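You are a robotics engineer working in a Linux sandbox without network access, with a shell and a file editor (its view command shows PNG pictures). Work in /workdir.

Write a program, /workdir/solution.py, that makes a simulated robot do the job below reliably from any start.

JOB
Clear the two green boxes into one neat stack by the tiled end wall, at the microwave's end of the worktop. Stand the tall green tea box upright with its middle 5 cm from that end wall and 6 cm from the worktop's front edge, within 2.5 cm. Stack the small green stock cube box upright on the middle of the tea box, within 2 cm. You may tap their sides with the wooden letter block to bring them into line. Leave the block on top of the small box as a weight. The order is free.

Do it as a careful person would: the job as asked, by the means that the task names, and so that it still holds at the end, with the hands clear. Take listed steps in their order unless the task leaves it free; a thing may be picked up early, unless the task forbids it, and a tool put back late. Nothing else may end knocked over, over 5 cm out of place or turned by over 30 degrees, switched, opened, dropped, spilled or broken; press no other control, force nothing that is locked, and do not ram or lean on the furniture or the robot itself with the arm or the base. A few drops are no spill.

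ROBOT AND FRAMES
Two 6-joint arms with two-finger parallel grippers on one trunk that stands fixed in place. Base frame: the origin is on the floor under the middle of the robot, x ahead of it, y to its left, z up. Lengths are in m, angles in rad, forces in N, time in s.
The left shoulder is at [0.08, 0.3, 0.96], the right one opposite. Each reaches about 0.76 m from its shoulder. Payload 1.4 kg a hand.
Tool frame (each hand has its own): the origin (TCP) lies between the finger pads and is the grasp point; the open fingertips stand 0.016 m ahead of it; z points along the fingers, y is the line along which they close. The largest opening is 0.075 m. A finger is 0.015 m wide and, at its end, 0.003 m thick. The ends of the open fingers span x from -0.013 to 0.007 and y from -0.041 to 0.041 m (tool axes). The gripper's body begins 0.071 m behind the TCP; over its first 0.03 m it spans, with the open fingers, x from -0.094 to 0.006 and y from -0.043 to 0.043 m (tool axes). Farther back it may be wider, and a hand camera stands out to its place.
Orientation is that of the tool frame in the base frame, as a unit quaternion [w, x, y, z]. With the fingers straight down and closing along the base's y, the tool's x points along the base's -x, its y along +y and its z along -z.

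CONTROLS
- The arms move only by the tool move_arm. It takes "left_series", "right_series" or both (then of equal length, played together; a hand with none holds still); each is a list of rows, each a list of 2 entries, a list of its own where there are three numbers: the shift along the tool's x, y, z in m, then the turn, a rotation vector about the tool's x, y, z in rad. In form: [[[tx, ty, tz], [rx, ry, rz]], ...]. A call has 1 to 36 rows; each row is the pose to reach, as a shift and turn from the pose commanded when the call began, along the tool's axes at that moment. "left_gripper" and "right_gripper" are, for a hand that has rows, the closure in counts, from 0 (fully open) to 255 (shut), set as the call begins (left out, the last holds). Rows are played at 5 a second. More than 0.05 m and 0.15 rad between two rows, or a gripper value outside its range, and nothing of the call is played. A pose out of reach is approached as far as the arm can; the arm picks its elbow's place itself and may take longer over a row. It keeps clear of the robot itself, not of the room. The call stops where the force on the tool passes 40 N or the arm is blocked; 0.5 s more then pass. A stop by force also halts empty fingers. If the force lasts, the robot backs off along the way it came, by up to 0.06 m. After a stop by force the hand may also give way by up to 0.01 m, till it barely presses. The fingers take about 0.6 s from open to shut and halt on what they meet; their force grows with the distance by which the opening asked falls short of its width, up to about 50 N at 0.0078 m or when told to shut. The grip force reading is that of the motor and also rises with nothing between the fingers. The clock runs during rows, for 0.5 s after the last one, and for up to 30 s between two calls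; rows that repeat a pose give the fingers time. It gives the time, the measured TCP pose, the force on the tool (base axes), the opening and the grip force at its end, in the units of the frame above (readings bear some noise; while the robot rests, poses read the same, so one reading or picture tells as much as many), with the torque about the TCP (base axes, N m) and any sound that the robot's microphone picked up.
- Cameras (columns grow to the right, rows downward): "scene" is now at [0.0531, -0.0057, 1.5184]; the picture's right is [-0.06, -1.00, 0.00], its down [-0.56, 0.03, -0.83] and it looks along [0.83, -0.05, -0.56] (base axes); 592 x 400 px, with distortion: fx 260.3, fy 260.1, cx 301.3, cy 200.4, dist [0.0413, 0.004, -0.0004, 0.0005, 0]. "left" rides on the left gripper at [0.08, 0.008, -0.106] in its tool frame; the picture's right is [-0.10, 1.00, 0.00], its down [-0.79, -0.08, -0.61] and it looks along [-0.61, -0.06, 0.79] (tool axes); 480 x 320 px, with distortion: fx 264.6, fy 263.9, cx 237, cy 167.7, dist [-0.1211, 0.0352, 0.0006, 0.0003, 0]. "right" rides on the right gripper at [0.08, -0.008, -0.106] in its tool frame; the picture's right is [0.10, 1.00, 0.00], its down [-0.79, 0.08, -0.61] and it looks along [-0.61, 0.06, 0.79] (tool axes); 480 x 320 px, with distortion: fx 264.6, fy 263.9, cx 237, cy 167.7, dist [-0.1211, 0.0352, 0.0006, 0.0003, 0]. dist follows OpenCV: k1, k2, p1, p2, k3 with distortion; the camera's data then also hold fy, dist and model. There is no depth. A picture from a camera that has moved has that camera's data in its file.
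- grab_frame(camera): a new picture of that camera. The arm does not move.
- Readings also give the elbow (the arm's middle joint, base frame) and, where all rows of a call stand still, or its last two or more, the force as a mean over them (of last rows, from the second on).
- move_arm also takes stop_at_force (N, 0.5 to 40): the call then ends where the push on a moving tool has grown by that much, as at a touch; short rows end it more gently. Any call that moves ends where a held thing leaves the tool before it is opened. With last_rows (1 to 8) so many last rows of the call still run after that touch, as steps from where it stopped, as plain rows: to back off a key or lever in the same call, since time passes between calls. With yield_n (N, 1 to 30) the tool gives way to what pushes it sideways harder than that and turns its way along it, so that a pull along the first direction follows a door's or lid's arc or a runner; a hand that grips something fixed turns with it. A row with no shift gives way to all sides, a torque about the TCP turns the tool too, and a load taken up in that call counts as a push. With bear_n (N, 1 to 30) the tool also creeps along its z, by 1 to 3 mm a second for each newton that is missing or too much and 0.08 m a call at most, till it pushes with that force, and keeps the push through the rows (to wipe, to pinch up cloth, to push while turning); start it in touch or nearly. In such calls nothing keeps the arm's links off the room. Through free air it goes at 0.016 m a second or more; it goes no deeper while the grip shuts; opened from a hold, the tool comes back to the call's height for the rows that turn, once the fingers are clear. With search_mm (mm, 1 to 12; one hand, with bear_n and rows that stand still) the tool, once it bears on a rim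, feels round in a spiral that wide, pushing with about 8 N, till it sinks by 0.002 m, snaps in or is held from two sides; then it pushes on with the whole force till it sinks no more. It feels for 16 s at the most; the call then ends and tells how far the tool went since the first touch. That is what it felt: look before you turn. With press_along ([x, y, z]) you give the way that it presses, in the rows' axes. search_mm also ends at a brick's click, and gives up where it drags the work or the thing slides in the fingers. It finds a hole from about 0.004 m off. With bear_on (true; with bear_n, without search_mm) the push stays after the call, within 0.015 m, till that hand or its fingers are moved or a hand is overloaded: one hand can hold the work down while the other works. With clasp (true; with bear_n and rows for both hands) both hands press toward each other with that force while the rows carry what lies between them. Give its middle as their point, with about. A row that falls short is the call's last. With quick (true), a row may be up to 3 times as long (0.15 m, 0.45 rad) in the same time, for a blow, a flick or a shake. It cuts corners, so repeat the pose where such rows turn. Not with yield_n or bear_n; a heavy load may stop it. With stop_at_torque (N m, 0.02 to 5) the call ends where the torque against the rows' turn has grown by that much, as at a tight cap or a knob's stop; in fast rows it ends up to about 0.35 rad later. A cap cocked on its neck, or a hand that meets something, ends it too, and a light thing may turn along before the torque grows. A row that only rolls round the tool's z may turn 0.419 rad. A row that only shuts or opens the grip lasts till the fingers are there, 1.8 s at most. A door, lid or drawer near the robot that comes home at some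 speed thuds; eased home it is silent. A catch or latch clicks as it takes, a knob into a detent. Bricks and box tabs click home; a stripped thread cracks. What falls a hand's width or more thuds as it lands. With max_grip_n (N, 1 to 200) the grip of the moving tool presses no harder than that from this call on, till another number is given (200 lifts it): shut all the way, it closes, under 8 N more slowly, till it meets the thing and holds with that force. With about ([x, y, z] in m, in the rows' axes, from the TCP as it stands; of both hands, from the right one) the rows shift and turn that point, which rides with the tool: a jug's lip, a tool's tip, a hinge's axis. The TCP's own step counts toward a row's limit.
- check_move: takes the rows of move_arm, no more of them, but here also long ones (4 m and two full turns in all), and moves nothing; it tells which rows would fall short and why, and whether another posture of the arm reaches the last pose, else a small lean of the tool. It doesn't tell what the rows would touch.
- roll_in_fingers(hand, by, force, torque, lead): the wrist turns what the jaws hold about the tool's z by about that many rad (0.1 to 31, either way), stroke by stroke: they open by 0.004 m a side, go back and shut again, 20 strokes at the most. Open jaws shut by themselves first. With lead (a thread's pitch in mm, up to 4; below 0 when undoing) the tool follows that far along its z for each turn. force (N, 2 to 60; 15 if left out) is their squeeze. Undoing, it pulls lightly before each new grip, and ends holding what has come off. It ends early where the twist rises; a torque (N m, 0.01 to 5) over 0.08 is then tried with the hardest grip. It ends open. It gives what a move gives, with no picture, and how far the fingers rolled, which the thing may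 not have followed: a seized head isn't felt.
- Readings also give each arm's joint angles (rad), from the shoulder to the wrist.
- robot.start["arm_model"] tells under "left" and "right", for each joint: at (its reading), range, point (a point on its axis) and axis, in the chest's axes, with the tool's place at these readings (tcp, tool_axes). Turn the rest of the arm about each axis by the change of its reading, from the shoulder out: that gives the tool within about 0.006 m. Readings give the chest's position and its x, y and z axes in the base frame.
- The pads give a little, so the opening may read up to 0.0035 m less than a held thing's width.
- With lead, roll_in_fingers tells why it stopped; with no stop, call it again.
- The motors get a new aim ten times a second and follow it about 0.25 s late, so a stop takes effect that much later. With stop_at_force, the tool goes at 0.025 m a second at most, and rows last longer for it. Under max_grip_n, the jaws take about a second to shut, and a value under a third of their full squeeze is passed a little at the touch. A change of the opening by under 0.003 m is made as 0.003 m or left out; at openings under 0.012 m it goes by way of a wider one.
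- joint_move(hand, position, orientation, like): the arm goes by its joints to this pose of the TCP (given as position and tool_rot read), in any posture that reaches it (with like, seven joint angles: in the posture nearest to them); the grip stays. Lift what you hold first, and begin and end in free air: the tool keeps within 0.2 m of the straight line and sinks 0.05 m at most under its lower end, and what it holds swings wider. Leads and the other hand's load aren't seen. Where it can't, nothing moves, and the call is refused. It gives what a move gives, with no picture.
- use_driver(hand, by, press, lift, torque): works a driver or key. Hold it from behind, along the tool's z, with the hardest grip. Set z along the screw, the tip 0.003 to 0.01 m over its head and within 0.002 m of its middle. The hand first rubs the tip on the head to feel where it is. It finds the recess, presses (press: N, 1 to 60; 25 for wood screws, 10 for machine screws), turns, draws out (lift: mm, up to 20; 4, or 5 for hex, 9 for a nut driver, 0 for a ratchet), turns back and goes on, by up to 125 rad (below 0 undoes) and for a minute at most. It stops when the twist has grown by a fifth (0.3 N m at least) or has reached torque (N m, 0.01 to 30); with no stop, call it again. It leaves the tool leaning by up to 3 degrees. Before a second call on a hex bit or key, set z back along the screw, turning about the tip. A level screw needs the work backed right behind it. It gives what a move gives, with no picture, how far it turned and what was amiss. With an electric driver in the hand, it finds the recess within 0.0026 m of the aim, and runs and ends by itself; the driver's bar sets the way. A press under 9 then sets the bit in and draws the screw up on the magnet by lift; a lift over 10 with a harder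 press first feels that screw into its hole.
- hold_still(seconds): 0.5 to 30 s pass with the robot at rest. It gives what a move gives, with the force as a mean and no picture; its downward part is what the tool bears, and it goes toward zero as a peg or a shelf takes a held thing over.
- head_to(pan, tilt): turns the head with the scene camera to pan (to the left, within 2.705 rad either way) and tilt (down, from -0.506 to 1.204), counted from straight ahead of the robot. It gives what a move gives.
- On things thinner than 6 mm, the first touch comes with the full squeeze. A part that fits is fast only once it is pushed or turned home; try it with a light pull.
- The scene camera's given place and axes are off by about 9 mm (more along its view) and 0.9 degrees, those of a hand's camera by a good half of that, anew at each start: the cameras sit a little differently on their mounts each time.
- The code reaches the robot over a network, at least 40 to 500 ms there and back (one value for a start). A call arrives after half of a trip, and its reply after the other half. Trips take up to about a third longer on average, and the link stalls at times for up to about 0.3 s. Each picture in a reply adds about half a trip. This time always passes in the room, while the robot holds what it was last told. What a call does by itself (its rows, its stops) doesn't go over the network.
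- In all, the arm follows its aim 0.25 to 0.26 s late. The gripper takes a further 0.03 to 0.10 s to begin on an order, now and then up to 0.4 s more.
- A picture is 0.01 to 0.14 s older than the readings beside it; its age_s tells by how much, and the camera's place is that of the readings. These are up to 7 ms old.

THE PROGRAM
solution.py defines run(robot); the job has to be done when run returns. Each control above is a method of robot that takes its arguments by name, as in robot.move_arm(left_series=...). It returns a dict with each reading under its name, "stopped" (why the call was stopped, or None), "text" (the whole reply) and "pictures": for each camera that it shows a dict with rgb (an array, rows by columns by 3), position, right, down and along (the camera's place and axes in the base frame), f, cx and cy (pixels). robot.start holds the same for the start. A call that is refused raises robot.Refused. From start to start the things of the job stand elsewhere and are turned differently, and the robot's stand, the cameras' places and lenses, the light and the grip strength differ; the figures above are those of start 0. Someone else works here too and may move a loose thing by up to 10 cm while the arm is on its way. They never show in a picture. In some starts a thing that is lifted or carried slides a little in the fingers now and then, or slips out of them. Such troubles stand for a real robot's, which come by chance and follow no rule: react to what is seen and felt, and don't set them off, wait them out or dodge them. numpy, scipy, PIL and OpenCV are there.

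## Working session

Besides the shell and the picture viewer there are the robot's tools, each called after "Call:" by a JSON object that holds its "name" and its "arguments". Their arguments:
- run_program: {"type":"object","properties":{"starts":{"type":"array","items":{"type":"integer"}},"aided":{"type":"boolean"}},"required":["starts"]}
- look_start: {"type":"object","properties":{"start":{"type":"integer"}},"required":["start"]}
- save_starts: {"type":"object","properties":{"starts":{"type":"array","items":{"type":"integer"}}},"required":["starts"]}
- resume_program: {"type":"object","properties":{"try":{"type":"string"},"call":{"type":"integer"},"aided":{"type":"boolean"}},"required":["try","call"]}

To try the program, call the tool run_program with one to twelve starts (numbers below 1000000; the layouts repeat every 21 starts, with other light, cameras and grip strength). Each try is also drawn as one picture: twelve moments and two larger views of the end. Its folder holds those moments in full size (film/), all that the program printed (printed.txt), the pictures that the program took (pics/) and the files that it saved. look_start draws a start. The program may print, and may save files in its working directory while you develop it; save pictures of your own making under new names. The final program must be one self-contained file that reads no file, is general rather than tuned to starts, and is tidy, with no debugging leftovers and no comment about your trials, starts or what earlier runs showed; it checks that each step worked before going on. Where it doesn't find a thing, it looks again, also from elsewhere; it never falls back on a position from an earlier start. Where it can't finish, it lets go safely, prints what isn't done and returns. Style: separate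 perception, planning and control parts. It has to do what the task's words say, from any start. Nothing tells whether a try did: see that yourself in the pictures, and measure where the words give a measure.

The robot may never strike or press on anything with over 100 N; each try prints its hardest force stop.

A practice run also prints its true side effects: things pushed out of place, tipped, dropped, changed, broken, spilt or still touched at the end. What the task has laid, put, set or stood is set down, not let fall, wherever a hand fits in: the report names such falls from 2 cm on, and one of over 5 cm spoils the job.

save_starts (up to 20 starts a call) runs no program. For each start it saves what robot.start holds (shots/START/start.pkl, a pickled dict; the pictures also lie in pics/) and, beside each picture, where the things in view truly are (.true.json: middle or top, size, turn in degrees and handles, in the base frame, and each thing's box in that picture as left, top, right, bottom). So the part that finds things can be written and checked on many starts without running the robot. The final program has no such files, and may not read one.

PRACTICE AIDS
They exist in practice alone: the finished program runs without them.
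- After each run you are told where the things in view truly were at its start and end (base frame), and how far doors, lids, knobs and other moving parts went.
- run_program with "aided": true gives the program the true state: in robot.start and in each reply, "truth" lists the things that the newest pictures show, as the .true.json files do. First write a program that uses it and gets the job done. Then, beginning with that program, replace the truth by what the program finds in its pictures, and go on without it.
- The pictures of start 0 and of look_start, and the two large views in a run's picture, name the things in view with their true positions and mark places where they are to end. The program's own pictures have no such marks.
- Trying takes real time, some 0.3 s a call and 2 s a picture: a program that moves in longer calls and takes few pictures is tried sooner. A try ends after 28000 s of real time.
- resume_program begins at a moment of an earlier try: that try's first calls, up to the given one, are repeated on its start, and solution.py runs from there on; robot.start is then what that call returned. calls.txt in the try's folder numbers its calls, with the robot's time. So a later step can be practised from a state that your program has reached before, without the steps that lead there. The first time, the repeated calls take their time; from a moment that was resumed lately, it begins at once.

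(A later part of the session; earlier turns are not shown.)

```bash
cd /workdir; cat src/d_plan.py
```

```text
# =====================================================================================
# Planning: what to do next, and along which poses
# =====================================================================================

GOAL = np.array([0.06, 0.05])       # the tea box's middle, from the front edge and from the end wall
AIM = np.array([0.062, 0.057])      # a little farther out, to leave room for the fingers
STACK_AZIMUTH = -15 * DEG
TOLERANCES = {"tea": 0.018, "stock": 0.011, "block": 0.009}
STANDS_ON = {"stock": "tea", "block": "stock"}
LANE, BACK_ROW = 0.055, 0.16        # distances from the front edge: to carry along, and to put aside
CARRY_HEIGHT = 0.016
FULL_OPENING = 0.075
REST = {hand: frame(hand_axes(-side * 12 * DEG, 45 * DEG), (0.31, side * 0.33, 0.96))
        for hand, side in (("left", 1), ("right", -1))}

# Boxes in the corner's frame: low corner, high corner, distance to keep.
FURNITURE = (
    ((0, -0.1, -0.9), (0.7, 1.5, 0), 0.008),               # worktop and cupboards
    ((-0.06, 0.7, -0.9), (0.7, 1.5, -0.04), 0.01),         # washing machine
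    ((0, -0.4, -0.9), (0.7, 0, 1.0), 0.005),               # end wall
    ((-0.5, -0.4, -0.9), (0.1, -0.12, 1.0), 0.01),         # back door and its handle
    ((0.205, 0, 0), (0.7, 0.44, 0.5), 0.005),              # microwave
    ((0.168, 0.128, 0.04), (0.22, 0.16, 0.23), 0.005),     # its handle
    ((0.28, 0, 0), (0.7, 1.5, 0.5), 0.01),                 # what stands along the back
)

Spot = namedtuple("Spot", "position support azimuth")
Transfer = namedtuple("Transfer", "name hand grip opening release route merit")
Push = namedtuple("Push", "name hand path merit")


def between(first, second, share):
    rotation = first[:3, :3] @ turn(share * turn_vector(first[:3, :3].T @ second[:3, :3]))
    return frame(rotation, first[:3, 3] + share * (second[:3, 3] - first[:3, 3]))


def steps_along(poses, shift, angle):
    """The poses after the first, with as many in between as keeps every step this small."""
    steps = []
    for first, second in zip(poses, poses[1:]):
        count = max(np.linalg.norm(second[:3, 3] - first[:3, 3]) / shift, angle_between(first, second) / angle)
        count = max(1, math.ceil(count))
        steps += [between(first, second, step / count) for step in range(1, count + 1)]
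    return steps


def balls_along(start, end, count, radius):
    return np.column_stack([np.linspace(start, end, count), np.full(count, radius)])


@functools.lru_cache(maxsize=None)
def hand_balls(opening):
    """The hand as balls (x, y, z, radius) in the tool's frame; the fingers come first."""
    finger = [np.linspace(tip, root, 8) for tip, root in (
        ((0.007, 0, 0.016), (0.007, 0.003, -0.058)), ((0.007, 0.003, 0.016), (0.007, 0.026, -0.058)),
        ((-0.001, 0.003, 0.016), (-0.04, 0.026, -0.06)), ((-0.008, 0, 0.016), (-0.088, 0.003, -0.062)),
        ((-0.008, 0.003, 0.016), (-0.088, 0.026, -0.062)))]
    fingers = np.vstack([on_finger(np.vstack(finger), side, opening) for side in (-1, 1)])
    body = [balls_along((x, -0.035, -0.075), (x, 0.035, -0.075), 5, 0.017) for x in (-0.008, -0.032, -0.056, -0.08)]
    wrist = balls_along((-0.044, 0, -0.105), (-0.044, 0, -0.18), 4, 0.042)
    stick = balls_along((0, 0, -0.117), (0.075, 0, -0.118), 5, 0.009)
    camera = balls_along((0.088, -0.012, -0.117), (0.088, 0.012, -0.117), 3, 0.015)
    return np.vstack([np.column_stack([fingers, np.zeros(len(fingers))]), *body, wrist, stick, camera])


@functools.lru_cache(maxsize=None)
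def surface_points(name):
    size = SIZES[name]
    grid = np.array(list(itertools.product(*(np.linspace(-0.5, 0.5, math.ceil(s / 0.02) + 1) for s in size))))
    return grid[np.abs(grid).max(axis=1) > 0.49] * size


class Room:
    """Furniture and things as they stand, to test poses against."""

    SPARE_REACH = 0.012

    def __init__(self, corner, things, snug=None):
        self.corner, self.things = corner, things
        boxes = [(frame(None, corner + (np.add(low, high)) / 2), np.subtract(high, low), margin)
                 for low, high, margin in FURNITURE]
        boxes += [(pose, SIZES[name], 0.0 if name == snug else 0.008) for name, pose in things.items()]
        self.frames = np.array([inverse(pose) for pose, _, _ in boxes])
        self.halves = np.array([size / 2 for _, size, _ in boxes])[:, None]
        self.margins = np.array([margin for _, _, margin in boxes])

    def without(self, *names):
        return Room(self.corner, {name: pose for name, pose in self.things.items() if name not in names})

    def with_thing(self, name, pose):
        """The room with a thing at this pose, and the fingers allowed to come close to it."""
        return Room(self.corner, {**self.things, name: pose}, name)

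    def from_corner(self, name):
        return (self.things[name][:3, 3] - self.corner)[:2]

    def spot(self, ahead, along, azimuth):
        return Spot(self.corner[:2] + (ahead, along), TOP, azimuth)

    def gaps(self, points, radii=0.0):
        """For each box, the least distance of these balls from it."""
        beyond = np.abs(points @ self.frames[:, :3, :3].transpose(0, 2, 1) + self.frames[:, None, :3, 3]) - self.halves
        distances = np.linalg.norm(np.maximum(beyond, 0), axis=2) + np.minimum(beyond.max(axis=2), 0)
        return (distances - radii).min(axis=1)

    def slack(self, hand, tool, opening):
        """Room to spare for an arm at this pose; below zero it is out of reach or too near something."""
        reach = solve_arm(hand, tool).slack - self.SPARE_REACH
        if reach < -0.01:
            return reach
        balls = hand_balls(round(opening, 3))
        return min(reach, (self.gaps(apply(tool, balls[:, :3]), balls[:, 3]) - self.margins).min())

    def path_slack(self, hand, tools, opening):
        least = self.slack(hand, tools[-1], opening)
        for tool in [tools[0]] + steps_along(tools, 0.015, 8 * DEG):
            if least < -0.01:
                break
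            least = min(least, self.slack(hand, tool, opening))
        return least

    def load_slack(self, name, route):
        """Room to spare for a carried thing, from all but the worktop."""
        return min((self.gaps(apply(pose, surface_points(name))) - self.margins)[1:].min()
                   for pose in [route[0]] + steps_along(route, 0.015, 8 * DEG))


def azimuth_of(tool):
    """Which way a level pair of fingers faces."""
    return math.atan2(-tool[0, 1], tool[1, 1])


def pitch_of(tool):
    return math.atan2(tool[:3, 2] @ heading(azimuth_of(tool)), -tool[2, 2])


def box_azimuth(pose):
    return wrapped(math.atan2(pose[1, 0], pose[0, 0]), np.pi)


def grips(name, pose, pitches):
    """Tool poses for taking a standing thing, each with the width between the fingers."""
    size, up = SIZES[name], upward_axis(pose)
    for across, along in itertools.permutations(axis for axis in range(3) if axis != up):
        if size[across] > 0.066:
            continue
        for way in (-1, 1):
            azimuth = math.atan2(way * pose[1, along], way * pose[0, along])
            if abs(azimuth) < 100 * DEG:
                point = (pose[:3, 3] - heading(azimuth) * 0.3 * (size[along] - 0.04)
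                         + Z * (size[up] / 2 - min(0.03, 0.28 * size[up])))
                for pitch in pitches:
                    yield frame(hand_axes(azimuth, pitch), point), size[across]


def way_in(name, pose, tool):
    """From where to look at a thing, where the fingertips are just short of it, and the tool pose itself."""
    azimuth = azimuth_of(tool)
    forward = heading(azimuth)
    near_side = (apply(pose, corners(SIZES[name])) @ forward).min()
    entry = shifted(tool, forward * (near_side - tool[:3, 3] @ forward - 0.028) + 0.014 * Z)
    view = frame(hand_axes(azimuth, min(pitch_of(tool), 55 * DEG)), entry[:3, 3] - 0.055 * forward + 0.025 * Z)
    return [view, entry, tool]


def way_out(name, pose, tool):
    return way_in(name, pose, tool)[::-1]


def routes(room, name, start, end):
    """Ways to carry a thing, the best first: low over the worktop, rising only where it has to."""
    first, last = shifted(start, CARRY_HEIGHT * Z), shifted(end, CARRY_HEIGHT * Z)

    def at(like, x, y, z):
        return frame(like[:3, :3], (x, y, z))

    lane, (x0, y0, z0), (x1, y1, z1) = room.corner[0] + LANE, first[:3, 3], last[:3, 3]
    low, high = min(z0, z1), max(z0, z1)
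    if high - low < 0.03:
        yield [first, last, end]
        yield [first, at(last, lane, y0, z0), at(last, lane, y1, z1), last, end]
        yield [first, at(between(first, last, 0.5), lane, y0, z0), last, end]
        yield [first, at(last, x0, y1, z1), last, end]
    elif z1 > z0:
        for ahead in (0.035, 0.02, 0.0):
            beside = at(last, x1 + ahead, y1 + 0.125, low)
            rise = [beside, shifted(beside, (high - low) * Z), last, end]
            yield [first] + rise
            yield [first, at(last, lane, y0, z0)] + rise
    else:
        beside = at(first, x0, y0 + 0.125, high)
        yield [first, beside, shifted(beside, (low - high) * Z), last, end]
    if name != "tea":
        over = max(high, TOP + 0.06 + CARRY_HEIGHT + half_height(name, start))
        yield [first, at(first, x0, y0, over), at(last, x1, y1, over), last, end]


def plan_transfer(room, name, spots, leeway=0.0):
    """The best way to move a thing to the first of these spots that allows any, or None."""
    start, others = room.things[name], room.without(name)
    around = others.with_thing(name, start)
    pitches = np.arange(50, 90, 5) * DEG if name == "tea" else np.arange(44, 72, 2) * DEG
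    liked = 70 * DEG if name == "tea" else 50 * DEG
    takes = []
    for hand, (tool, width) in itertools.product(HANDS, grips(name, start, pitches)):
        for opening in sorted({FULL_OPENING, min(width + 0.02, FULL_OPENING)}, reverse=True):
            slack = around.path_slack(hand, way_in(name, start, tool), opening)
            if slack >= -leeway:
                takes.append((hand, tool, width, opening, slack))
                break
    for spot in spots:
        plans = [finish_transfer(others, name, start, spot, take, leeway) for take in takes]
        plans = [plan._replace(merit=min(plan.merit, 0.004) - 0.004 * abs(pitch_of(start @ plan.grip) - liked)
                               + 0.002 * (plan.hand == "right")) for plan in plans if plan]
        if plans:
            return max(plans, key=lambda plan: plan.merit)
    return None


def finish_transfer(others, name, start, spot, take, leeway):
    hand, tool, width, opening, slack = take
    grip = inverse(start) @ tool
    end = turned(start, Z * (spot.azimuth - azimuth_of(tool)))
    end[:3, 3] = (*spot.position, spot.support + half_height(name, end))
    after = others.with_thing(name, end)
    exits = [(after.path_slack(hand, way_out(name, end, end @ grip), release), release)
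             for release in (min(width + spare, FULL_OPENING) for spare in (0.024, 0.014))]
    exit_slack, release = max(exits, key=lambda entry: min(entry[0], 0.004))
    if exit_slack < -leeway:
        return None
    for route in routes(others, name, start, end):
        load_slack = others.load_slack(name, route[:-1])
        if load_slack >= -leeway:
            carry_slack = others.path_slack(hand, [pose @ grip for pose in route], width)
            if carry_slack >= -leeway:
                return Transfer(name, hand, grip, opening, release, route, min(slack, exit_slack, carry_slack))
    return None


def plan_relay(room, name, spot, leeway):
    """A move to the spot, or else to a stop from where one more grip gets the thing there."""
    direct = plan_transfer(room, name, [spot], leeway)
    if direct:
        return direct
    middle = -room.corner[1]
    here = middle if name == "tea" else min(room.from_corner(name)[1], middle)
    for along in sorted(np.arange(0.19, 0.66, 0.04), key=lambda along: abs(along - here)):
        first = plan_transfer(room, name, [room.spot(LANE + 0.015, along, 0.0)], leeway)
        if first and plan_transfer(room.without(name).with_thing(name, first.route[-1]), name, [spot], leeway):
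            return first
    return None


def plan_aside(room, name, leeway):
    """A move of a small thing to the back of the worktop, out of the tea box's way."""
    liked = {"stock": 0.25, "block": 0.37}[name]
    alongs = [along for along in sorted(np.arange(0.22, 0.6, 0.03), key=lambda along: abs(along - liked))
              if all(np.linalg.norm(room.from_corner(other) - (BACK_ROW, along)) > (0.15 if other == "tea" else 0.1)
                     for other in room.things if other != name)]
    return plan_transfer(room, name, [room.spot(ahead, along, 0.0)
                                      for along in alongs for ahead in (BACK_ROW, BACK_ROW - 0.012)], leeway)


def pushed_poses(name, pose, point, inward, angle):
    """How a box slides and turns by angle while a fingertip pushes square on one of its sides."""
    footprint = np.delete(SIZES[name], upward_axis(pose))
    grip_radius = 0.38 * footprint.mean()
    poses = [pose]
    while angle_between(pose, poses[-1]) < angle:
        arm, step = poses[-1][:3, :3] @ point * (1, 1, 0), 0.008 * poses[-1][:3, :3] @ inward
        spin = np.cross(arm, step) / (grip_radius ** 2 + arm @ arm)
        poses.append(shifted(turned(poses[-1], spin), step - np.cross(spin, arm)))
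    return poses


def plan_push(room, name, leeway):
    """A push low down near a corner that turns a box until a hand can take it."""
    start, size, others = room.things[name], SIZES[name], room.without(name)
    up, axes, plans = upward_axis(start), np.eye(3), []
    low = start[:3, :3].T @ Z * (min(0.028, size[up] / 2) - size[up] / 2)
    for face, along in itertools.permutations(axis for axis in range(3) if axis != up):
        for side, end, angle in itertools.product((-1, 1), (-1, 1), np.arange(20, 75, 10) * DEG):
            point = side * axes[face] * size[face] / 2 + end * axes[along] * (size[along] / 2 - 0.012) + low
            poses = pushed_poses(name, start, point, -side * axes[face], angle)
            ahead = poses[-1][0, 3] - room.corner[0]
            if ahead < 0.05 or others.load_slack(name, poses) < -leeway:
                continue
            ease = take_ease(others, name, poses[-1])
            if ease > 0:
                tips = [frame(pose[:3, :3], apply(pose, point + side * axes[face] * 0.008)) for pose in poses]
                plan = best_pusher(others, name, poses, tips, start[:3, :3] @ axes[face] * -side, leeway)
                if plan:
                    plans.append(plan._replace(merit=plan.merit + 0.3 * min(ease, 0.03) - 0.004 * angle))
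    return max(plans, key=lambda plan: plan.merit, default=None)


def take_ease(others, name, pose):
    """How much reach is to spare for the best grip on a thing, if it has one that is free."""
    around = others.with_thing(name, pose)
    return max((solve_arm(hand, tool).slack - Room.SPARE_REACH
                for hand, (tool, _) in itertools.product(HANDS, grips(name, pose, np.arange(45, 80, 5) * DEG))
                if around.slack(hand, tool, FULL_OPENING) > 0), default=-1.0)


PUSHING_TIP = np.array([-0.001, 0, 0.009])


def best_pusher(others, name, poses, tips, inward, leeway):
    """The hand and its attitude that can follow these fingertip places with the most room."""
    facing, best = math.atan2(inward[1], inward[0]), None
    rooms = [others.with_thing(name, pose) for pose in (poses[0], poses[-1])]
    beyond_tips = hand_balls(0.0)[hand_balls(0.0)[:, 2] < -0.01]
    for hand, swing, pitch, roll in itertools.product(HANDS, ladder(60, 20), (45, 55, 65, 75), ladder(90, 45)):
        axes = hand_axes(facing + swing * DEG, pitch * DEG, roll * DEG)
        tools = [frame(axes, tip[:3, 3] - axes @ PUSHING_TIP) for tip in tips]
        slack = min(solve_arm(hand, tool).slack - Room.SPARE_REACH for tool in (tools[0], tools[-1]))
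        for room, tool in zip(rooms, (tools[0], tools[-1])):
            if slack >= -leeway:
                slack = min(slack, room.gaps(apply(tool, beyond_tips[:, :3]), beyond_tips[:, 3]).min() - 0.008)
        merit = min(slack, 0.008) - 0.002 * abs(roll * DEG)
        if slack < -leeway or (best and merit <= best.merit):
            continue
        ready = shifted(tools[0], -0.02 * inward)
        view = shifted(ready, -0.02 * inward - 0.07 * heading(facing + swing * DEG) + 0.04 * Z)
        away = shifted(tools[-1], -0.03 * inward - 0.02 * heading(facing + swing * DEG) + 0.01 * Z)
        path = [view, ready, *tools, away, shifted(away, -0.05 * heading(facing + swing * DEG) + 0.03 * Z)]
        if min(others.path_slack(hand, path, 0.0), rooms[0].path_slack(hand, path[:2], 0.0),
               rooms[1].path_slack(hand, path[-2:], 0.0)) >= -leeway:
            best = Push(name, hand, [inverse(poses[0]) @ tool for tool in path], merit)
    return best


def plan_transit(room, hand, start, end, opening):
    """Poses that take an empty hand from start to end, around whatever is in the way."""
    def drawn_back(tool, lift):
        return shifted(tool, X * min(0.0, room.corner[0] - 0.09 - tool[0, 3]) + Z * lift)

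    paths = [[start, end]]
    for lift in (0.0, 0.05, 0.12):
        paths.append([start, drawn_back(start, lift), drawn_back(end, lift), end])
        paths.append([start, shifted(start, Z * (lift + 0.04)), shifted(end, Z * (lift + 0.04)), end])
    ends = min(room.slack(hand, start, opening), room.slack(hand, end, opening), 0.02)
    return max(paths, key=lambda path: min(room.path_slack(hand, path, opening), ends - 0.002))[1:]


def stands_on(room, name, other):
    if name not in room.things or other not in room.things:
        return False
    upper, lower = room.things[name], room.things[other]
    gap = upper[:3, 3] - lower[:3, 3] - Z * (half_height(name, upper) + half_height(other, lower))
    return abs(gap[2]) < 0.01 and np.linalg.norm(gap[:2]) < 0.05


def is_upright(room, name):
    return name == "block" or room.things[name][2, 2] > 0.9


def is_in_place(room, name):
    if name not in room.things or not is_upright(room, name):
        return False
    if name == "tea":
        return np.linalg.norm(room.from_corner(name) - GOAL) < TOLERANCES[name]
    below = STANDS_ON[name]
    return (stands_on(room, name, below)
            and np.linalg.norm(room.from_corner(name) - room.from_corner(below)) < TOLERANCES[name])


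def unfinished(room):
    """The things that are not where they belong, from the bottom of the stack up."""
    return list(itertools.dropwhile(lambda name: is_in_place(room, name), SIZES))


def final_spot(room, name):
    if name == "tea":
        return room.spot(*AIM, STACK_AZIMUTH)
    below = room.things[STANDS_ON[name]]
    azimuth = np.clip(box_azimuth(below), STACK_AZIMUTH - 20 * DEG, STACK_AZIMUTH + 10 * DEG)
    return Spot(below[:2, 3], below[2, 3] + half_height(STANDS_ON[name], below), azimuth)


def blocks_lane(room, name):
    """Whether a small thing stands where the tea box has to pass."""
    points = apply(room.things[name], corners(SIZES[name])) - room.corner
    return points[:, 1].min() < room.from_corner("tea")[1] + 0.05 and (
        points[:, 0].min() < LANE + 0.06 or points[:, 1].min() < 0.1 and points[:, 0].min() < 0.125)


def next_step(room, name):
    """The next move toward getting this thing into place, or None if there is none."""
    small = [other for other in ("block", "stock") if other != name and other in room.things
             and other in unfinished(room)]
    on_top = [other for other in small if any(stands_on(room, other, below) for below in (name, *small))]
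    in_lane = [other for other in small[::-1] if name == "tea" and blocks_lane(room, other)]
    for leeway in (0.0, 0.004, 0.008):
        for other in on_top[:1] or in_lane:
            plan = plan_aside(room, other, leeway)
            if plan:
                return plan
        if on_top or not is_upright(room, name):
            continue
        plan = plan_relay(room, name, final_spot(room, name), leeway)
        if not plan and not in_lane:
            plan = plan_push(room, name, leeway)
        if plan:
            return plan
    return None
```

```bash
cd /workdir; for f in dev/lib.py dev/data.py dev/t_plan.py dev/t_survey.py dev/base.py solution.py; do echo "#### $f"; cat $f; done; ls runs/007_start2 runs/007_start2/pics | head -40
```

```text
#### dev/lib.py
import sys,glob; sys.path.insert(0,'/workdir/dev')
from data import *
from PIL import Image
for _f in sorted(glob.glob('/workdir/src/[a-y]_*.py')): exec(compile(open(_f).read(),_f,'exec'))
np.set_printoptions(linewidth=200,precision=2,suppress=True)
def draw(im,pic,model,pose,col,k=1,shift=0):
    s=sample_outline(pic,model,pose,2)
    if s is None: return
    for p in s.pixels+shift: cv2.circle(im,tuple(np.round(((p+.5)*k-.5)*16).astype(int)),10,col,-1,cv2.LINE_AA,4)
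def sheet(ims,n,out='/tmp/s.png'):
    ims=list(ims)
    while len(ims)%n: ims.append(ims[0]*0)
    Image.fromarray(np.vstack([np.hstack(ims[i:i+n]) for i in range(0,len(ims),n)])).save(out)
def tpose(t): return frame(turn(Z*t['yaw']*DEG),t['centre'])
def corner_of(T): return np.array([round(T['door']['centre'][0]-.228,2),round(T['door']['centre'][1]-.274,2),TOP])
#### dev/data.py
import pickle,glob,json,sys,numpy as np
sys.path.insert(0,'/workdir/dev')
KEY={'box of peppermint tea':'tea','box of stock cubes':'stock','letter block a':'block'}
def shots():
    for i in range(40):
        s=pickle.load(open(f'/workdir/shots/{i}/start.pkl','rb')); T={}
        for c in('scene','left','right'):
            for t in json.load(open(f'/workdir/shots/{i}/pics/000_{c}.true.json'))['things']: T[KEY.get(t['name'],t['name'])]=t
        yield i,s,T
def runs(pat='/workdir/runs/00[57]_*'):
    for r in sorted(glob.glob(pat)):
        d=pickle.load(open(r+'/log.pkl','rb')); T={}
        for t in d['start'].get('truth',[]): T[KEY.get(t['name'],t['name'])]=t
        for l in d['log']:
            for t in l['truth']: T[KEY.get(t['name'],t['name'])]=t
            l['T']=dict(T)
        yield r.split('/')[-1],d
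#### dev/t_plan.py
from lib import *
import time
def simulate(corner,things,verbose=True):
    out=[]; t0=time.time()
    for k in range(14):
        room=Room(corner,dict(things)); todo=unfinished(room)
        if not todo: return True,out,time.time()-t0
        p=next_step(room,todo[0])
        if p is None: return False,out+['STUCK '+todo[0]],time.time()-t0
        P=things[p.name]
        if isinstance(p,Push):
            a,b=P@p.path[2],P@p.path[-3]; tip=apply(inverse(P),apply(a,PUSHING_TIP)); up=upward_axis(P)
            rel=abs(tip)/(SIZES[p.name]/2); rel[up]=0; f=int(np.argmax(rel)); n=-np.sign(tip[f])*np.eye(3)[f]
            best=min((pushed_poses(p.name,P,tip+n*.008,n,an*DEG) for an in range(20,75,10)),key=lambda q:abs(len(q)-(len(p.path)-4)))
            things[p.name]=best[-1]; z=a[:3,2]
            out.append('PUSH %s %s az%.0f p%.0f yz%.1f turn%.0f d%s m%.0f'%(p.name,p.hand[0],math.atan2(z[1],z[0])/DEG,math.acos(-z[2])/DEG,a[2,1],turn_vector(best[-1]@inverse(P))[2]/DEG,((best[-1]-P)[:2,3]*100).round(),p.merit*1e3))
        else:
            t=P@p.grip; things[p.name]=levelled(p.route[-1]); things[p.name]=resting(p.name,things[p.name],p.route[-1][2,3]-half_height(p.name,p.route[-1]))
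            out.append('%s %s az%.0f p%.0f>%s r%d m%.0f'%(p.name[:2],p.hand[0],azimuth_of(t)/DEG,pitch_of(t)/DEG,((p.route[-1][:2,3]-corner[:2])*100).round().astype(int),len(p.route),p.merit*1e3))
    return False,out+['LOOP'],time.time()-t0
def layouts():
    L={}
    for i,s,T in shots(): L.setdefault(i%21,{}).update(T)
    return L
if __name__=='__main__':
    for i,T in layouts().items():
        th={n:tpose(T[n]) for n in SIZES if n in T}
        if 'stock' not in th: th['stock']=frame(None,corner_of(T)+[.06,.15,.03])
        ok,out,t=simulate(corner_of(T),th); print(i,ok,'%.0fs'%t,' | '.join(out),flush=True)
#### dev/t_survey.py
from lib import *
import time
def tool_of(r,h): return frame(from_quaternion(r[h+'_tool_rot']),r[h+'_position'])
def yawof(p): return math.atan2(p[1,0],p[0,0])/DEG
def report(w,T):
    c=w.corner()-corner_of(T); s='corner %s'%(c[:2]*1e3).round()
    for n in SIZES:
        if not w.knows(n): s+=' | %s --%s'%(n,'' if n in T else '(hidden)'); continue
        p=w.pose(n)
        if n in T: s+=' | %s %s %.0f%s'%(n,((p[:3,3]-T[n]['centre']-c)*1e3).round()[:2],wrapped(yawof(p)-T[n]['yaw'],90 if n=='block' else 180),'' if p[2,2]>.9 and abs(p[2,3]-T[n]['centre'][2])<.005 else ' TIP')
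        else: s+=' | %s ?? %s'%(n,p[:3,3])
    return s
def overlay(v,rgb,k=1):
    im=cv2.resize(rgb,None,fx=k,fy=k,interpolation=cv2.INTER_CUBIC)
    for n in ['edge','wall']+v.things():
        m,_,po=v.subject(n); draw(im,v.picture,m,po(None),(255,0,255),k)
    return im
if __name__=='__main__':
  ims=[]
  for i,s,T in shots():
    t0=time.time(); w=World({h:tool_of(s,h) for h in HANDS}); v=w.scene_view(s['pictures']['scene']); v.find_corner()
    for n in SIZES: v.find(n)
    print(i,'%.1fs'%(time.time()-t0),w.corner_found,report(w,T)); ims.append(overlay(v,s['pictures']['scene']['rgb']))
#### dev/base.py
import numpy as np, pickle, time
from scipy.spatial.transform import Rotation as Rot
def quatR(q): return Rot.from_quat([q[1],q[2],q[3],q[0]]).as_matrix()
def toolR(az,pitch,roll=0):
    az,pitch,roll=np.radians([az,pitch,roll])
    z=np.array([np.sin(pitch)*np.cos(az),np.sin(pitch)*np.sin(az),-np.cos(pitch)])
    y=np.array([-np.sin(az),np.cos(az),0.])
    return np.c_[np.cross(y,z),y,z]@Rot.from_rotvec([0,0,roll]).as_matrix()
class Ex:
    def __init__(s,robot):
        s.robot=robot; s.log=[]; s.last=robot.start
        s.cmd={h:(np.array(robot.start[h+'_position']),quatR(robot.start[h+'_tool_rot'])) for h in('left','right')}
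    def rows(s,h,p,R,n):
        p0,R0=s.cmd[h]; d=R0.T@(np.array(p)-p0); w=Rot.from_matrix(R0.T@R).as_rotvec()
        return [[list(d*k/n),list(w*k/n)] for k in range(1,n+1)]+[[list(d),list(w)]]
    def go(s,tag,kw={},step=0.03,**T):
        n=2
        for h,(p,R) in T.items():
            p0,R0=s.cmd[h]; n=max(n,int(np.ceil(max(np.linalg.norm(np.array(p)-p0)/step,Rot.from_matrix(R0.T@R).magnitude()/0.1))))
        n=min(n,35)
        r=s.robot.move_arm(**{h+'_series':s.rows(h,p,R,n) for h,(p,R) in T.items()},**kw)
        for h,(p,R) in T.items():
            s.cmd[h]=(np.array(p),R)
            print(tag,h,'t',r['time_s'],'err',np.round(np.array(r[h+'_position'])-p,4),np.round(np.degrees(Rot.from_matrix(quatR(r[h+'_tool_rot'])@R.T).as_rotvec()),2),r[h+'_ft_force'],r[h+'_opening'],r[h+'_grasp_force'],r['stopped'])
        s.last=r; return r
    def pic(s,tag,*cams):
        for c in cams:
            r=s.robot.grab_frame(camera=c); s.log.append(dict(tag=tag,cam=c,pic=r['pictures'][c],truth=r.get('truth'),read={k:v for k,v in s.last.items() if k not in('truth','pictures','text')}))
        return r
    def save(s): pickle.dump(dict(log=s.log,start=s.robot.start),open('log.pkl','wb'))
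    def thing(s,n):
        for r in [dict(truth=l['truth']) for l in s.log[::-1]]+[s.robot.start]:
            for t in r['truth']:
                if n in t['name']: return t
#### solution.py
import numpy as np, pickle, time
from scipy.spatial.transform import Rotation as Rot
def quatR(q): return Rot.from_quat([q[1],q[2],q[3],q[0]]).as_matrix()
def toolR(az,pitch,roll=0):
    az,pitch,roll=np.radians([az,pitch,roll])
    z=np.array([np.sin(pitch)*np.cos(az),np.sin(pitch)*np.sin(az),-np.cos(pitch)])
    y=np.array([-np.sin(az),np.cos(az),0.])
    return np.c_[np.cross(y,z),y,z]@Rot.from_rotvec([0,0,roll]).as_matrix()
class Ex:
    def __init__(s,robot):
        s.robot=robot; s.log=[]; s.last=robot.start
        s.cmd={h:(np.array(robot.start[h+'_position']),quatR(robot.start[h+'_tool_rot'])) for h in('left','right')}
    def rows(s,h,p,R,n):
        p0,R0=s.cmd[h]; d=R0.T@(np.array(p)-p0); w=Rot.from_matrix(R0.T@R).as_rotvec()
        return [[list(d*k/n),list(w*k/n)] for k in range(1,n+1)]+[[list(d),list(w)]]
    def go(s,tag,kw={},step=0.03,**T):
        n=2
        for h,(p,R) in T.items():
            p0,R0=s.cmd[h]; n=max(n,int(np.ceil(max(np.linalg.norm(np.array(p)-p0)/step,Rot.from_matrix(R0.T@R).magnitude()/0.1))))
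        n=min(n,35)
        r=s.robot.move_arm(**{h+'_series':s.rows(h,p,R,n) for h,(p,R) in T.items()},**kw)
        for h,(p,R) in T.items():
            s.cmd[h]=(np.array(p),R)
            print(tag,h,'t',r['time_s'],'err',np.round(np.array(r[h+'_position'])-p,4),np.round(np.degrees(Rot.from_matrix(quatR(r[h+'_tool_rot'])@R.T).as_rotvec()),2),r[h+'_ft_force'],r[h+'_opening'],r[h+'_grasp_force'],r['stopped'])
        s.last=r; return r
    def pic(s,tag,*cams):
        for c in cams:
            r=s.robot.grab_frame(camera=c); s.log.append(dict(tag=tag,cam=c,pic=r['pictures'][c],truth=r.get('truth'),read={k:v for k,v in s.last.items() if k not in('truth','pictures','text')}))
        return r
    def save(s): pickle.dump(dict(log=s.log,start=s.robot.start),open('log.pkl','wb'))
    def thing(s,n):
        for r in [dict(truth=l['truth']) for l in s.log[::-1]]+[s.robot.start]:
            for t in r['truth']:
                if n in t['name']: return t
import io,contextlib
def run(robot):
    e=Ex(robot)
    def go(tag,**k):
        with contextlib.redirect_stdout(io.StringIO()): return e.go(tag,**k)
    robot.head_to(pan=-0.5,tilt=0.75)
    go('up',right=([0.30,-0.3,1.0],toolR(0,0)),left=([0.30,0.3,1.0],toolR(0,0)))
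    go('a',right=([0.40,-0.4,1.02],toolR(0,45))); e.pic('a','right')
    for az,pitch,x in((0,55,.58),(-20,55,.57)):
        R=toolR(az,pitch); go('b',right=([0.48,-0.45,1.02],R)); e.pic('b','right'); go('c',right=([x,-0.455,1.02],R))
        for y in np.arange(-.465,-.52,-.005):
            r=go('d',right=([x,y,1.02],R)); lag=r['right_position'][1]-y
            print(az,round(y,3),r['right_position'][1],r['right_ft_force'][1],r['stopped'])
            if lag>.013: break
        e.pic('touch','right','scene'); go('c',right=([x,-0.455,1.02],R)); go('b',right=([0.48,-0.45,1.02],R))
    e.save()
runs/007_start2:
calls.txt
film
film.png
log.pkl
pics
printed.txt
solution.py

runs/007_start2/pics:
000_left.json
000_left.png
000_right.json
000_right.png
000_scene.json
000_scene.png
005_scene.json
005_scene.png
006_right.json
006_right.png
011_right.json
011_right.png
015_right.json
015_right.png
021_right.json
021_right.png
038_right.json
038_right.png
042_right.json
042_right.png
048_right.json
048_right.png
055_scene.json
055_scene.png
056_right.json
056_right.png
```

View /workdir/start0/pics/000_scene.png

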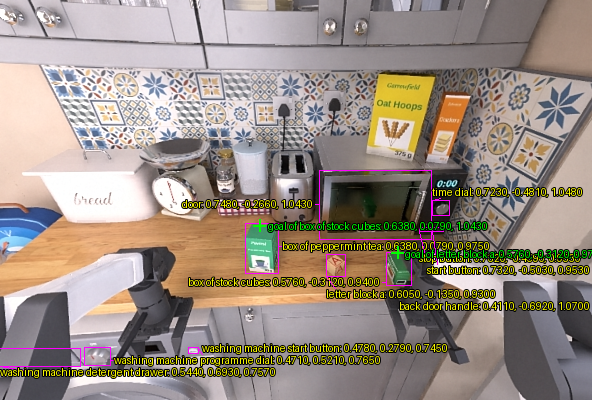

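```bash
cd /workdir; head -50 runs/007_start5/printed.txt | cut -c1-170; sed -n 38,100p runs/007_start5/solution.py
```

```text
  close lock a [0.627, -0.097, 0.931] -163.0 2 inhand [ 9. -3.  9.] 0.0396 15.7 [-2.8, -0.1, 1.2]
  close lock a [0.627, -0.097, 0.931] -163.0 2 inhand [ 9. -3.  9.] 0.0396 15.6 [-2.6, -0.4, -0.7]
  carry[0, 0, 0.01] lock a [0.626, -0.097, 0.935] -163.0 2 inhand [ 9. -3.  9.] 0.0396 16.6 [-6.2, -1.6, -1.3]
  carry[0, 0, 0.03] lock a [0.626, -0.097, 0.954] -163.0 2 inhand [ 9. -2.  9.] 0.0396 15.7 [-10.5, -3.5, -3.4]
  carry[0, 0, 0.08] lock a [0.625, -0.097, 1.005] -163.0 2 inhand [10. -2.  8.] 0.0396 16.3 [-0.8, 0.7, -1.2]
  carry[0, 0, 0.14] lock a [0.627, -0.098, 1.049] -163.0 5 inhand [12. -4. 10.] 0.0396 16.0 [-0.6, -1.1, -1.1]
  carry[0, -0.06, 0.14] lock a [0.628, -0.156, 1.051] -164.0 5 inhand [12. -1. 10.] 0.0396 16.4 [6.1, 1.8, 2.7]
  carry[0, 0.03, 0.14] lock a [0.626, -0.07, 1.055] -163.0 7 inhand [14. -4. 10.] 0.0396 15.5 [-10.8, -4.8, -7.1]
  carry[0, 0, 0.08] lock a [0.623, -0.096, 0.99] -163.0 3 inhand [11. -2.  9.] 0.0396 16.3 [8.1, 3.5, 1.7]
  carry[0, 0, 0.02] lock a [0.625, -0.096, 0.931] -163.0 3 inhand [11. -2.  9.] 0.0396 16.2 [9.2, 4.0, 1.0]
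  carry[0, 0, 0] lock a [0.634, -0.093, 0.931] -163.0 2 inhand [ 9. -3.  8.] 0.0396 16.0 [10.0, 5.2, 2.5]
  close  cubes [0.567, -0.331, 0.94] -180.0 1 inhand [5. 0. 7.] 0.0387 13.1 [-2.3, 0.1, 0.4]
  close  cubes [0.567, -0.331, 0.94] -180.0 1 inhand [5. 0. 7.] 0.0387 12.8 [-1.9, -0.1, 0.0]
  carry[0, 0, 0.01]  cubes [0.565, -0.33, 0.943] -180.0 2 inhand [5. 1. 7.] 0.0387 12.8 [-3.9, -0.3, -2.6]
  carry[0, 0, 0.03]  cubes [0.565, -0.33, 0.955] -180.0 2 inhand [5. 1. 7.] 0.0387 13.1 [-4.2, -0.8, -2.9]
  carry[0, 0, 0.08]  cubes [0.566, -0.33, 1.002] -180.0 2 inhand [6. 0. 7.] 0.0387 13.2 [0.2, -0.5, -3.5]
  carry[0, 0, 0.14]  cubes [0.566, -0.329, 1.06] -180.0 5 inhand [7. 0. 7.] 0.0387 13.3 [-0.3, -0.1, -3.4]
  carry[0, -0.06, 0.14]  cubes [0.564, -0.387, 1.074] 180.0 7 inhand [7. 3. 7.] 0.0387 13.2 [-4.0, 2.0, -3.1]
  carry[0, 0.03, 0.14]  cubes [0.569, -0.3, 1.065] -179.0 6 inhand [ 7. -0.  8.] 0.0387 12.7 [5.0, -0.4, 1.0]
  carry[0, 0, 0.08]  cubes [0.567, -0.327, 1.022] 180.0 1 inhand [5. 2. 6.] 0.0387 12.4 [0.0, 0.9, 0.6]
  carry[0, 0, 0.02]  cubes [0.564, -0.327, 0.962] 180.0 2 inhand [4. 2. 6.] 0.0387 13.2 [-3.7, 0.9, -0.4]
  carry[0, 0, 0]  cubes [0.565, -0.327, 0.941] 180.0 2 inhand [5. 3. 7.] 0.0387 13.3 [-0.1, 0.8, 1.3]
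.
.
.
.
.
.
.
.
.
.
.
.
.
.
.
.
.
.
.
.
.
.
.
.
.
.
.
.
    def go(tag,**k):
        with contextlib.redirect_stdout(io.StringIO()): r=e.go(tag,**k)
        for t in r['truth']:
            if any(n in t['name'] for n in('tea','stock','block')):
                o=state.get(t['name']); state[t['name']]=t
                if o and (np.abs(np.array(o['centre'])-t['centre']).max()>.002 or abs(o['yaw']-t['yaw'])>2) or tag in('close',) and cur[0] in t['name']:
                    R=quatR(r['right_tool_rot']); print(' ',tag,t['name'][-6:],t['centre'],t['yaw'],t['tilt'],'inhand',np.round((np.array(t['centre'])-r['right_position'])@R*1000),r['right_opening'],r['right_grasp_force'],r['right_ft_force'])
        if r['stopped']: print(' STOP',tag,r['stopped'],r['right_position'])
        return r
    cur=['']
    def T(n): return [t for k,t in state.items() if n in k][0]
    robot.head_to(pan=-0.3,tilt=0.75)
    go('up',right=([0.30,-0.3,1.0],toolR(0,0)),left=([0.30,0.3,1.0],toolR(0,0)))
    go('a',right=([0.33,-0.33,1.0],toolR(0,45)),left=([0.36,0.3,1.0],toolR(-30,45))); pic('a','scene','right')
    go('a',right=([0.33,-0.33,1.0],toolR(0,45)))
    for n,F in(('block',15),('stock',10)):
        cur[0]=n
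        for d in(.2,.14,.1,.07,.04,0):
            t=T(n); az=(t['yaw']+25)%90-25 if n=='block' else (t['yaw']+90)%180-90
            R=toolR(az,48); p=np.array(t['centre'])+[0,0,.007]
            go('app%.2f'%d,right=(p-d*toolR(az,65)[:,2],R),kw=dict(right_gripper=0))
            if d in(.14,.07): pic(n+str(d),'right')
        go('close',right=(p,R),kw=dict(right_gripper=255,max_grip_n=F)); go('close',right=(p,R)); pic(n+'held','right')
        R2=toolR(0,60)
        for q in([0,0,.01],[0,0,.03],[0,0,.08],[0,0,.14],[0,-.06,.14],[0,.03,.14],[0,0,.08],[0,0,.02],[0,0,0]):
            r=go('carry%s'%q,right=(p+q,R if q[2]<.1 else toolR(az,56)))
            if r['stopped']: pic('lost','scene','right'); break
        go('open',right=(p+q,R),kw=dict(right_gripper=0)); go('back',right=(p+q-.12*toolR(az,55)[:,2],R))
    e.save()
    print('.\n'*800)
```

```bash
cd /workdir/dev; timeout 500 python t_plan.py 2>&1 | cut -c1-330
```

```text
0 True 3s st r az0 p50>[16 25] r3 m6 | bl r az37 p50>[16 37] r3 m6 | PUSH tea l az-30 p55 yz-0.8 turn-44 d[ 3. -5.] m11 | te r az36 p80>[6 6] r5 m5 | st r az0 p58>[6 6] r5 m5 | bl r az-0 p50>[ 7 35] r3 m6 | bl r az-0 p62>[6 6] r5 m5
1 True 1s st r az0 p50>[16 25] r3 m6 | bl r az-29 p50>[16 37] r3 m6 | te r az5 p80>[6 6] r5 m5 | st r az0 p58>[6 6] r5 m5 | bl r az-0 p50>[ 7 35] r3 m6 | bl r az-0 p62>[6 6] r5 m5
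2 True 1s st r az-0 p50>[16 25] r3 m6 | bl r az-27 p50>[16 37] r3 m6 | te r az-0 p80>[6 6] r5 m5 | st r az-0 p58>[6 6] r5 m5 | bl r az-0 p54>[6 6] r5 m2
3 True 1s st r az0 p50>[16 25] r3 m6 | bl r az9 p50>[16 37] r3 m6 | te r az9 p80>[6 6] r5 m5 | st r az0 p58>[6 6] r5 m5 | bl r az-0 p54>[6 6] r5 m2
4 True 1s st r az0 p50>[16 25] r3 m6 | bl r az-17 p50>[16 37] r3 m6 | te l az-5 p70>[ 7 55] r3 m4 | te r az-0 p80>[6 6] r3 m5 | st r az0 p58>[6 6] r5 m5 | bl r az-0 p50>[ 7 35] r3 m6 | bl r az-0 p62>[6 6] r5 m5
5 True 3s st r az0 p50>[16 25] r3 m6 | bl r az16 p50>[16 37] r3 m6 | PUSH tea l az8 p65 yz0.9 turn34 d[3. 3.] m11 | te l az-48 p70>[ 7 55] r3 m4 | te r az0 p80>[6 6] r3 m5 | st r az0 p58>[6 6] r5 m5 | bl r az0 p50>[ 7 35] r3 m6 | bl r az0 p62>[6 6] r5 m5
6 True 2s st r az0 p50>[16 25] r3 m6 | bl r az40 p50>[16 37] r3 m6 | PUSH tea l az-25 p65 yz-0.6 turn22 d[ 2. -4.] m13 | te l az-63 p70>[ 7 47] r3 m4 | te r az-0 p80>[6 6] r3 m5 | st r az0 p58>[6 6] r5 m5 | bl r az-0 p54>[6 6] r5 m2
7 True 4s st r az0 p50>[16 25] r3 m6 | bl r az2 p50>[16 37] r3 m6 | PUSH tea l az4 p65 yz0.6 turn24 d[2. 2.] m14 | PUSH tea l az-22 p65 yz-0.6 turn22 d[ 4. -2.] m13 | te l az-40 p70>[ 7 55] r3 m4 | te r az-0 p80>[6 6] r3 m5 | st r az0 p58>[6 6] r5 m5 | bl r az-0 p50>[ 7 35] r3 m6 | bl r az-0 p62>[6 6] r5 m5
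8 True 5s st r az0 p50>[16 25] r3 m6 | bl r az9 p54>[16 37] r3 m2 | PUSH tea l az-1 p75 yz0.0 turn24 d[3. 2.] m16 | PUSH tea l az-27 p65 yz-0.6 turn22 d[ 3. -3.] m14 | te l az-45 p70>[ 7 55] r3 m4 | te r az0 p80>[6 6] r3 m5 | st r az0 p58>[6 6] r5 m5 | bl r az-0 p50>[ 7 35] r3 m6 | bl r az-0 p62>[6 6] r5 m5
9 True 1s st r az0 p50>[16 25] r3 m6 | bl r az26 p50>[16 37] r3 m6 | te l az0 p70>[ 7 55] r3 m4 | te r az0 p80>[6 6] r3 m5 | st r az0 p58>[6 6] r5 m5 | bl r az-0 p54>[6 6] r5 m2
10 True 1s st r az0 p50>[16 25] r3 m4 | bl r az38 p50>[16 37] r3 m6 | te l az-10 p70>[ 7 55] r3 m4 | te r az-0 p80>[6 6] r3 m5 | st r az0 p58>[6 6] r5 m5 | bl r az-0 p50>[ 7 35] r3 m6 | bl r az-0 p62>[6 6] r5 m5
11 True 1s st r az0 p50>[16 25] r3 m6 | bl r az33 p50>[16 37] r3 m6 | te l az-10 p70>[ 7 55] r3 m4 | te r az0 p80>[6 6] r3 m5 | st r az0 p58>[6 6] r5 m5 | bl r az-0 p50>[ 7 35] r3 m6 | bl r az-0 p62>[6 6] r5 m5
12 True 4s st r az0 p50>[16 25] r5 m6 | bl r az16 p50>[16 37] r3 m6 | PUSH tea r az23 p55 yz-0.8 turn24 d[3. 2.] m12 | PUSH tea l az-43 p55 yz-0.8 turn22 d[ 4. -2.] m12 | te l az-41 p70>[ 7 55] r3 m4 | te r az-0 p80>[6 6] r3 m5 | st r az0 p58>[6 6] r5 m5 | bl r az0 p54>[6 6] r5 m2
13 True 3s st r az0 p50>[16 25] r3 m6 | bl r az25 p50>[16 37] r3 m6 | PUSH tea l az-63 p55 yz-0.8 turn22 d[ 3. -3.] m12 | te l az-61 p70>[ 7 55] r3 m4 | te r az-0 p80>[6 6] r3 m5 | st r az0 p58>[6 6] r5 m5 | bl r az-0 p54>[6 6] r5 m2
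14 True 3s st r az-0 p50>[16 25] r3 m6 | bl r az15 p50>[16 37] r3 m6 | PUSH tea l az0 p65 yz0.9 turn44 d[4. 4.] m9 | te l az-46 p70>[ 7 55] r3 m4 | te r az-0 p80>[6 6] r3 m5 | st r az-0 p58>[6 6] r5 m5 | bl r az-0 p50>[ 7 35] r3 m6 | bl r az-0 p62>[6 6] r5 m5
15 True 3s st r az0 p50>[16 25] r3 m6 | bl r az50 p50>[16 37] r3 m6 | PUSH tea l az-23 p55 yz-0.8 turn-34 d[ 3. -3.] m12 | te r az53 p80>[6 6] r5 m5 | st r az0 p58>[6 6] r5 m5 | bl r az0 p50>[ 7 35] r3 m6 | bl r az0 p62>[6 6] r5 m5
16 True 4s bl r az-27 p50>[16 37] r3 m6 | PUSH tea l az10 p55 yz0.8 turn24 d[2. 2.] m12 | PUSH tea l az-36 p55 yz-0.8 turn22 d[ 4. -2.] m12 | te l az-34 p70>[ 7 55] r3 m4 | te r az0 p80>[6 6] r3 m5 | st r az0 p58>[6 6] r5 m5 | bl r az-0 p50>[ 7 35] r3 m6 | bl r az-0 p62>[6 6] r5 m5
17 True 3s st r az0 p50>[16 22] r3 m6 | bl r az-23 p50>[16 37] r3 m6 | PUSH tea l az-29 p65 yz-0.9 turn-63 d[ 4. -7.] m5 | te r az18 p80>[6 6] r5 m5 | st r az0 p58>[6 6] r5 m5 | bl r az-0 p50>[ 7 35] r3 m6 | bl r az-0 p62>[6 6] r5 m5
18 True 1s st r az0 p50>[16 25] r3 m6 | bl r az2 p50>[16 37] r3 m5 | te r az8 p80>[6 6] r5 m5 | st r az0 p58>[6 6] r5 m5 | bl r az-0 p54>[6 6] r5 m2
19 True 5s st r az0 p50>[16 25] r3 m6 | bl r az51 p50>[16 37] r3 m6 | PUSH tea l az4 p75 yz0.0 turn24 d[2. 2.] m15 | PUSH tea l az-22 p65 yz-0.6 turn22 d[ 4. -2.] m14 | te l az-40 p70>[ 7 55] r3 m4 | te r az0 p80>[6 6] r3 m5 | st r az0 p58>[6 6] r5 m5 | bl r az-0 p50>[ 7 35] r3 m6 | bl r az-0 p62>[6 6] r5 m5
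20 True 1s st r az-0 p50>[16 25] r3 m6 | bl r az35 p50>[16 37] r3 m6 | te l az-2 p70>[ 7 55] r3 m4 | te r az0 p80>[6 6] r3 m5 | st r az-0 p58>[6 6] r5 m5 | bl r az-0 p50>[ 7 35] r3 m6 | bl r az-0 p62>[6 6] r5 m5
```

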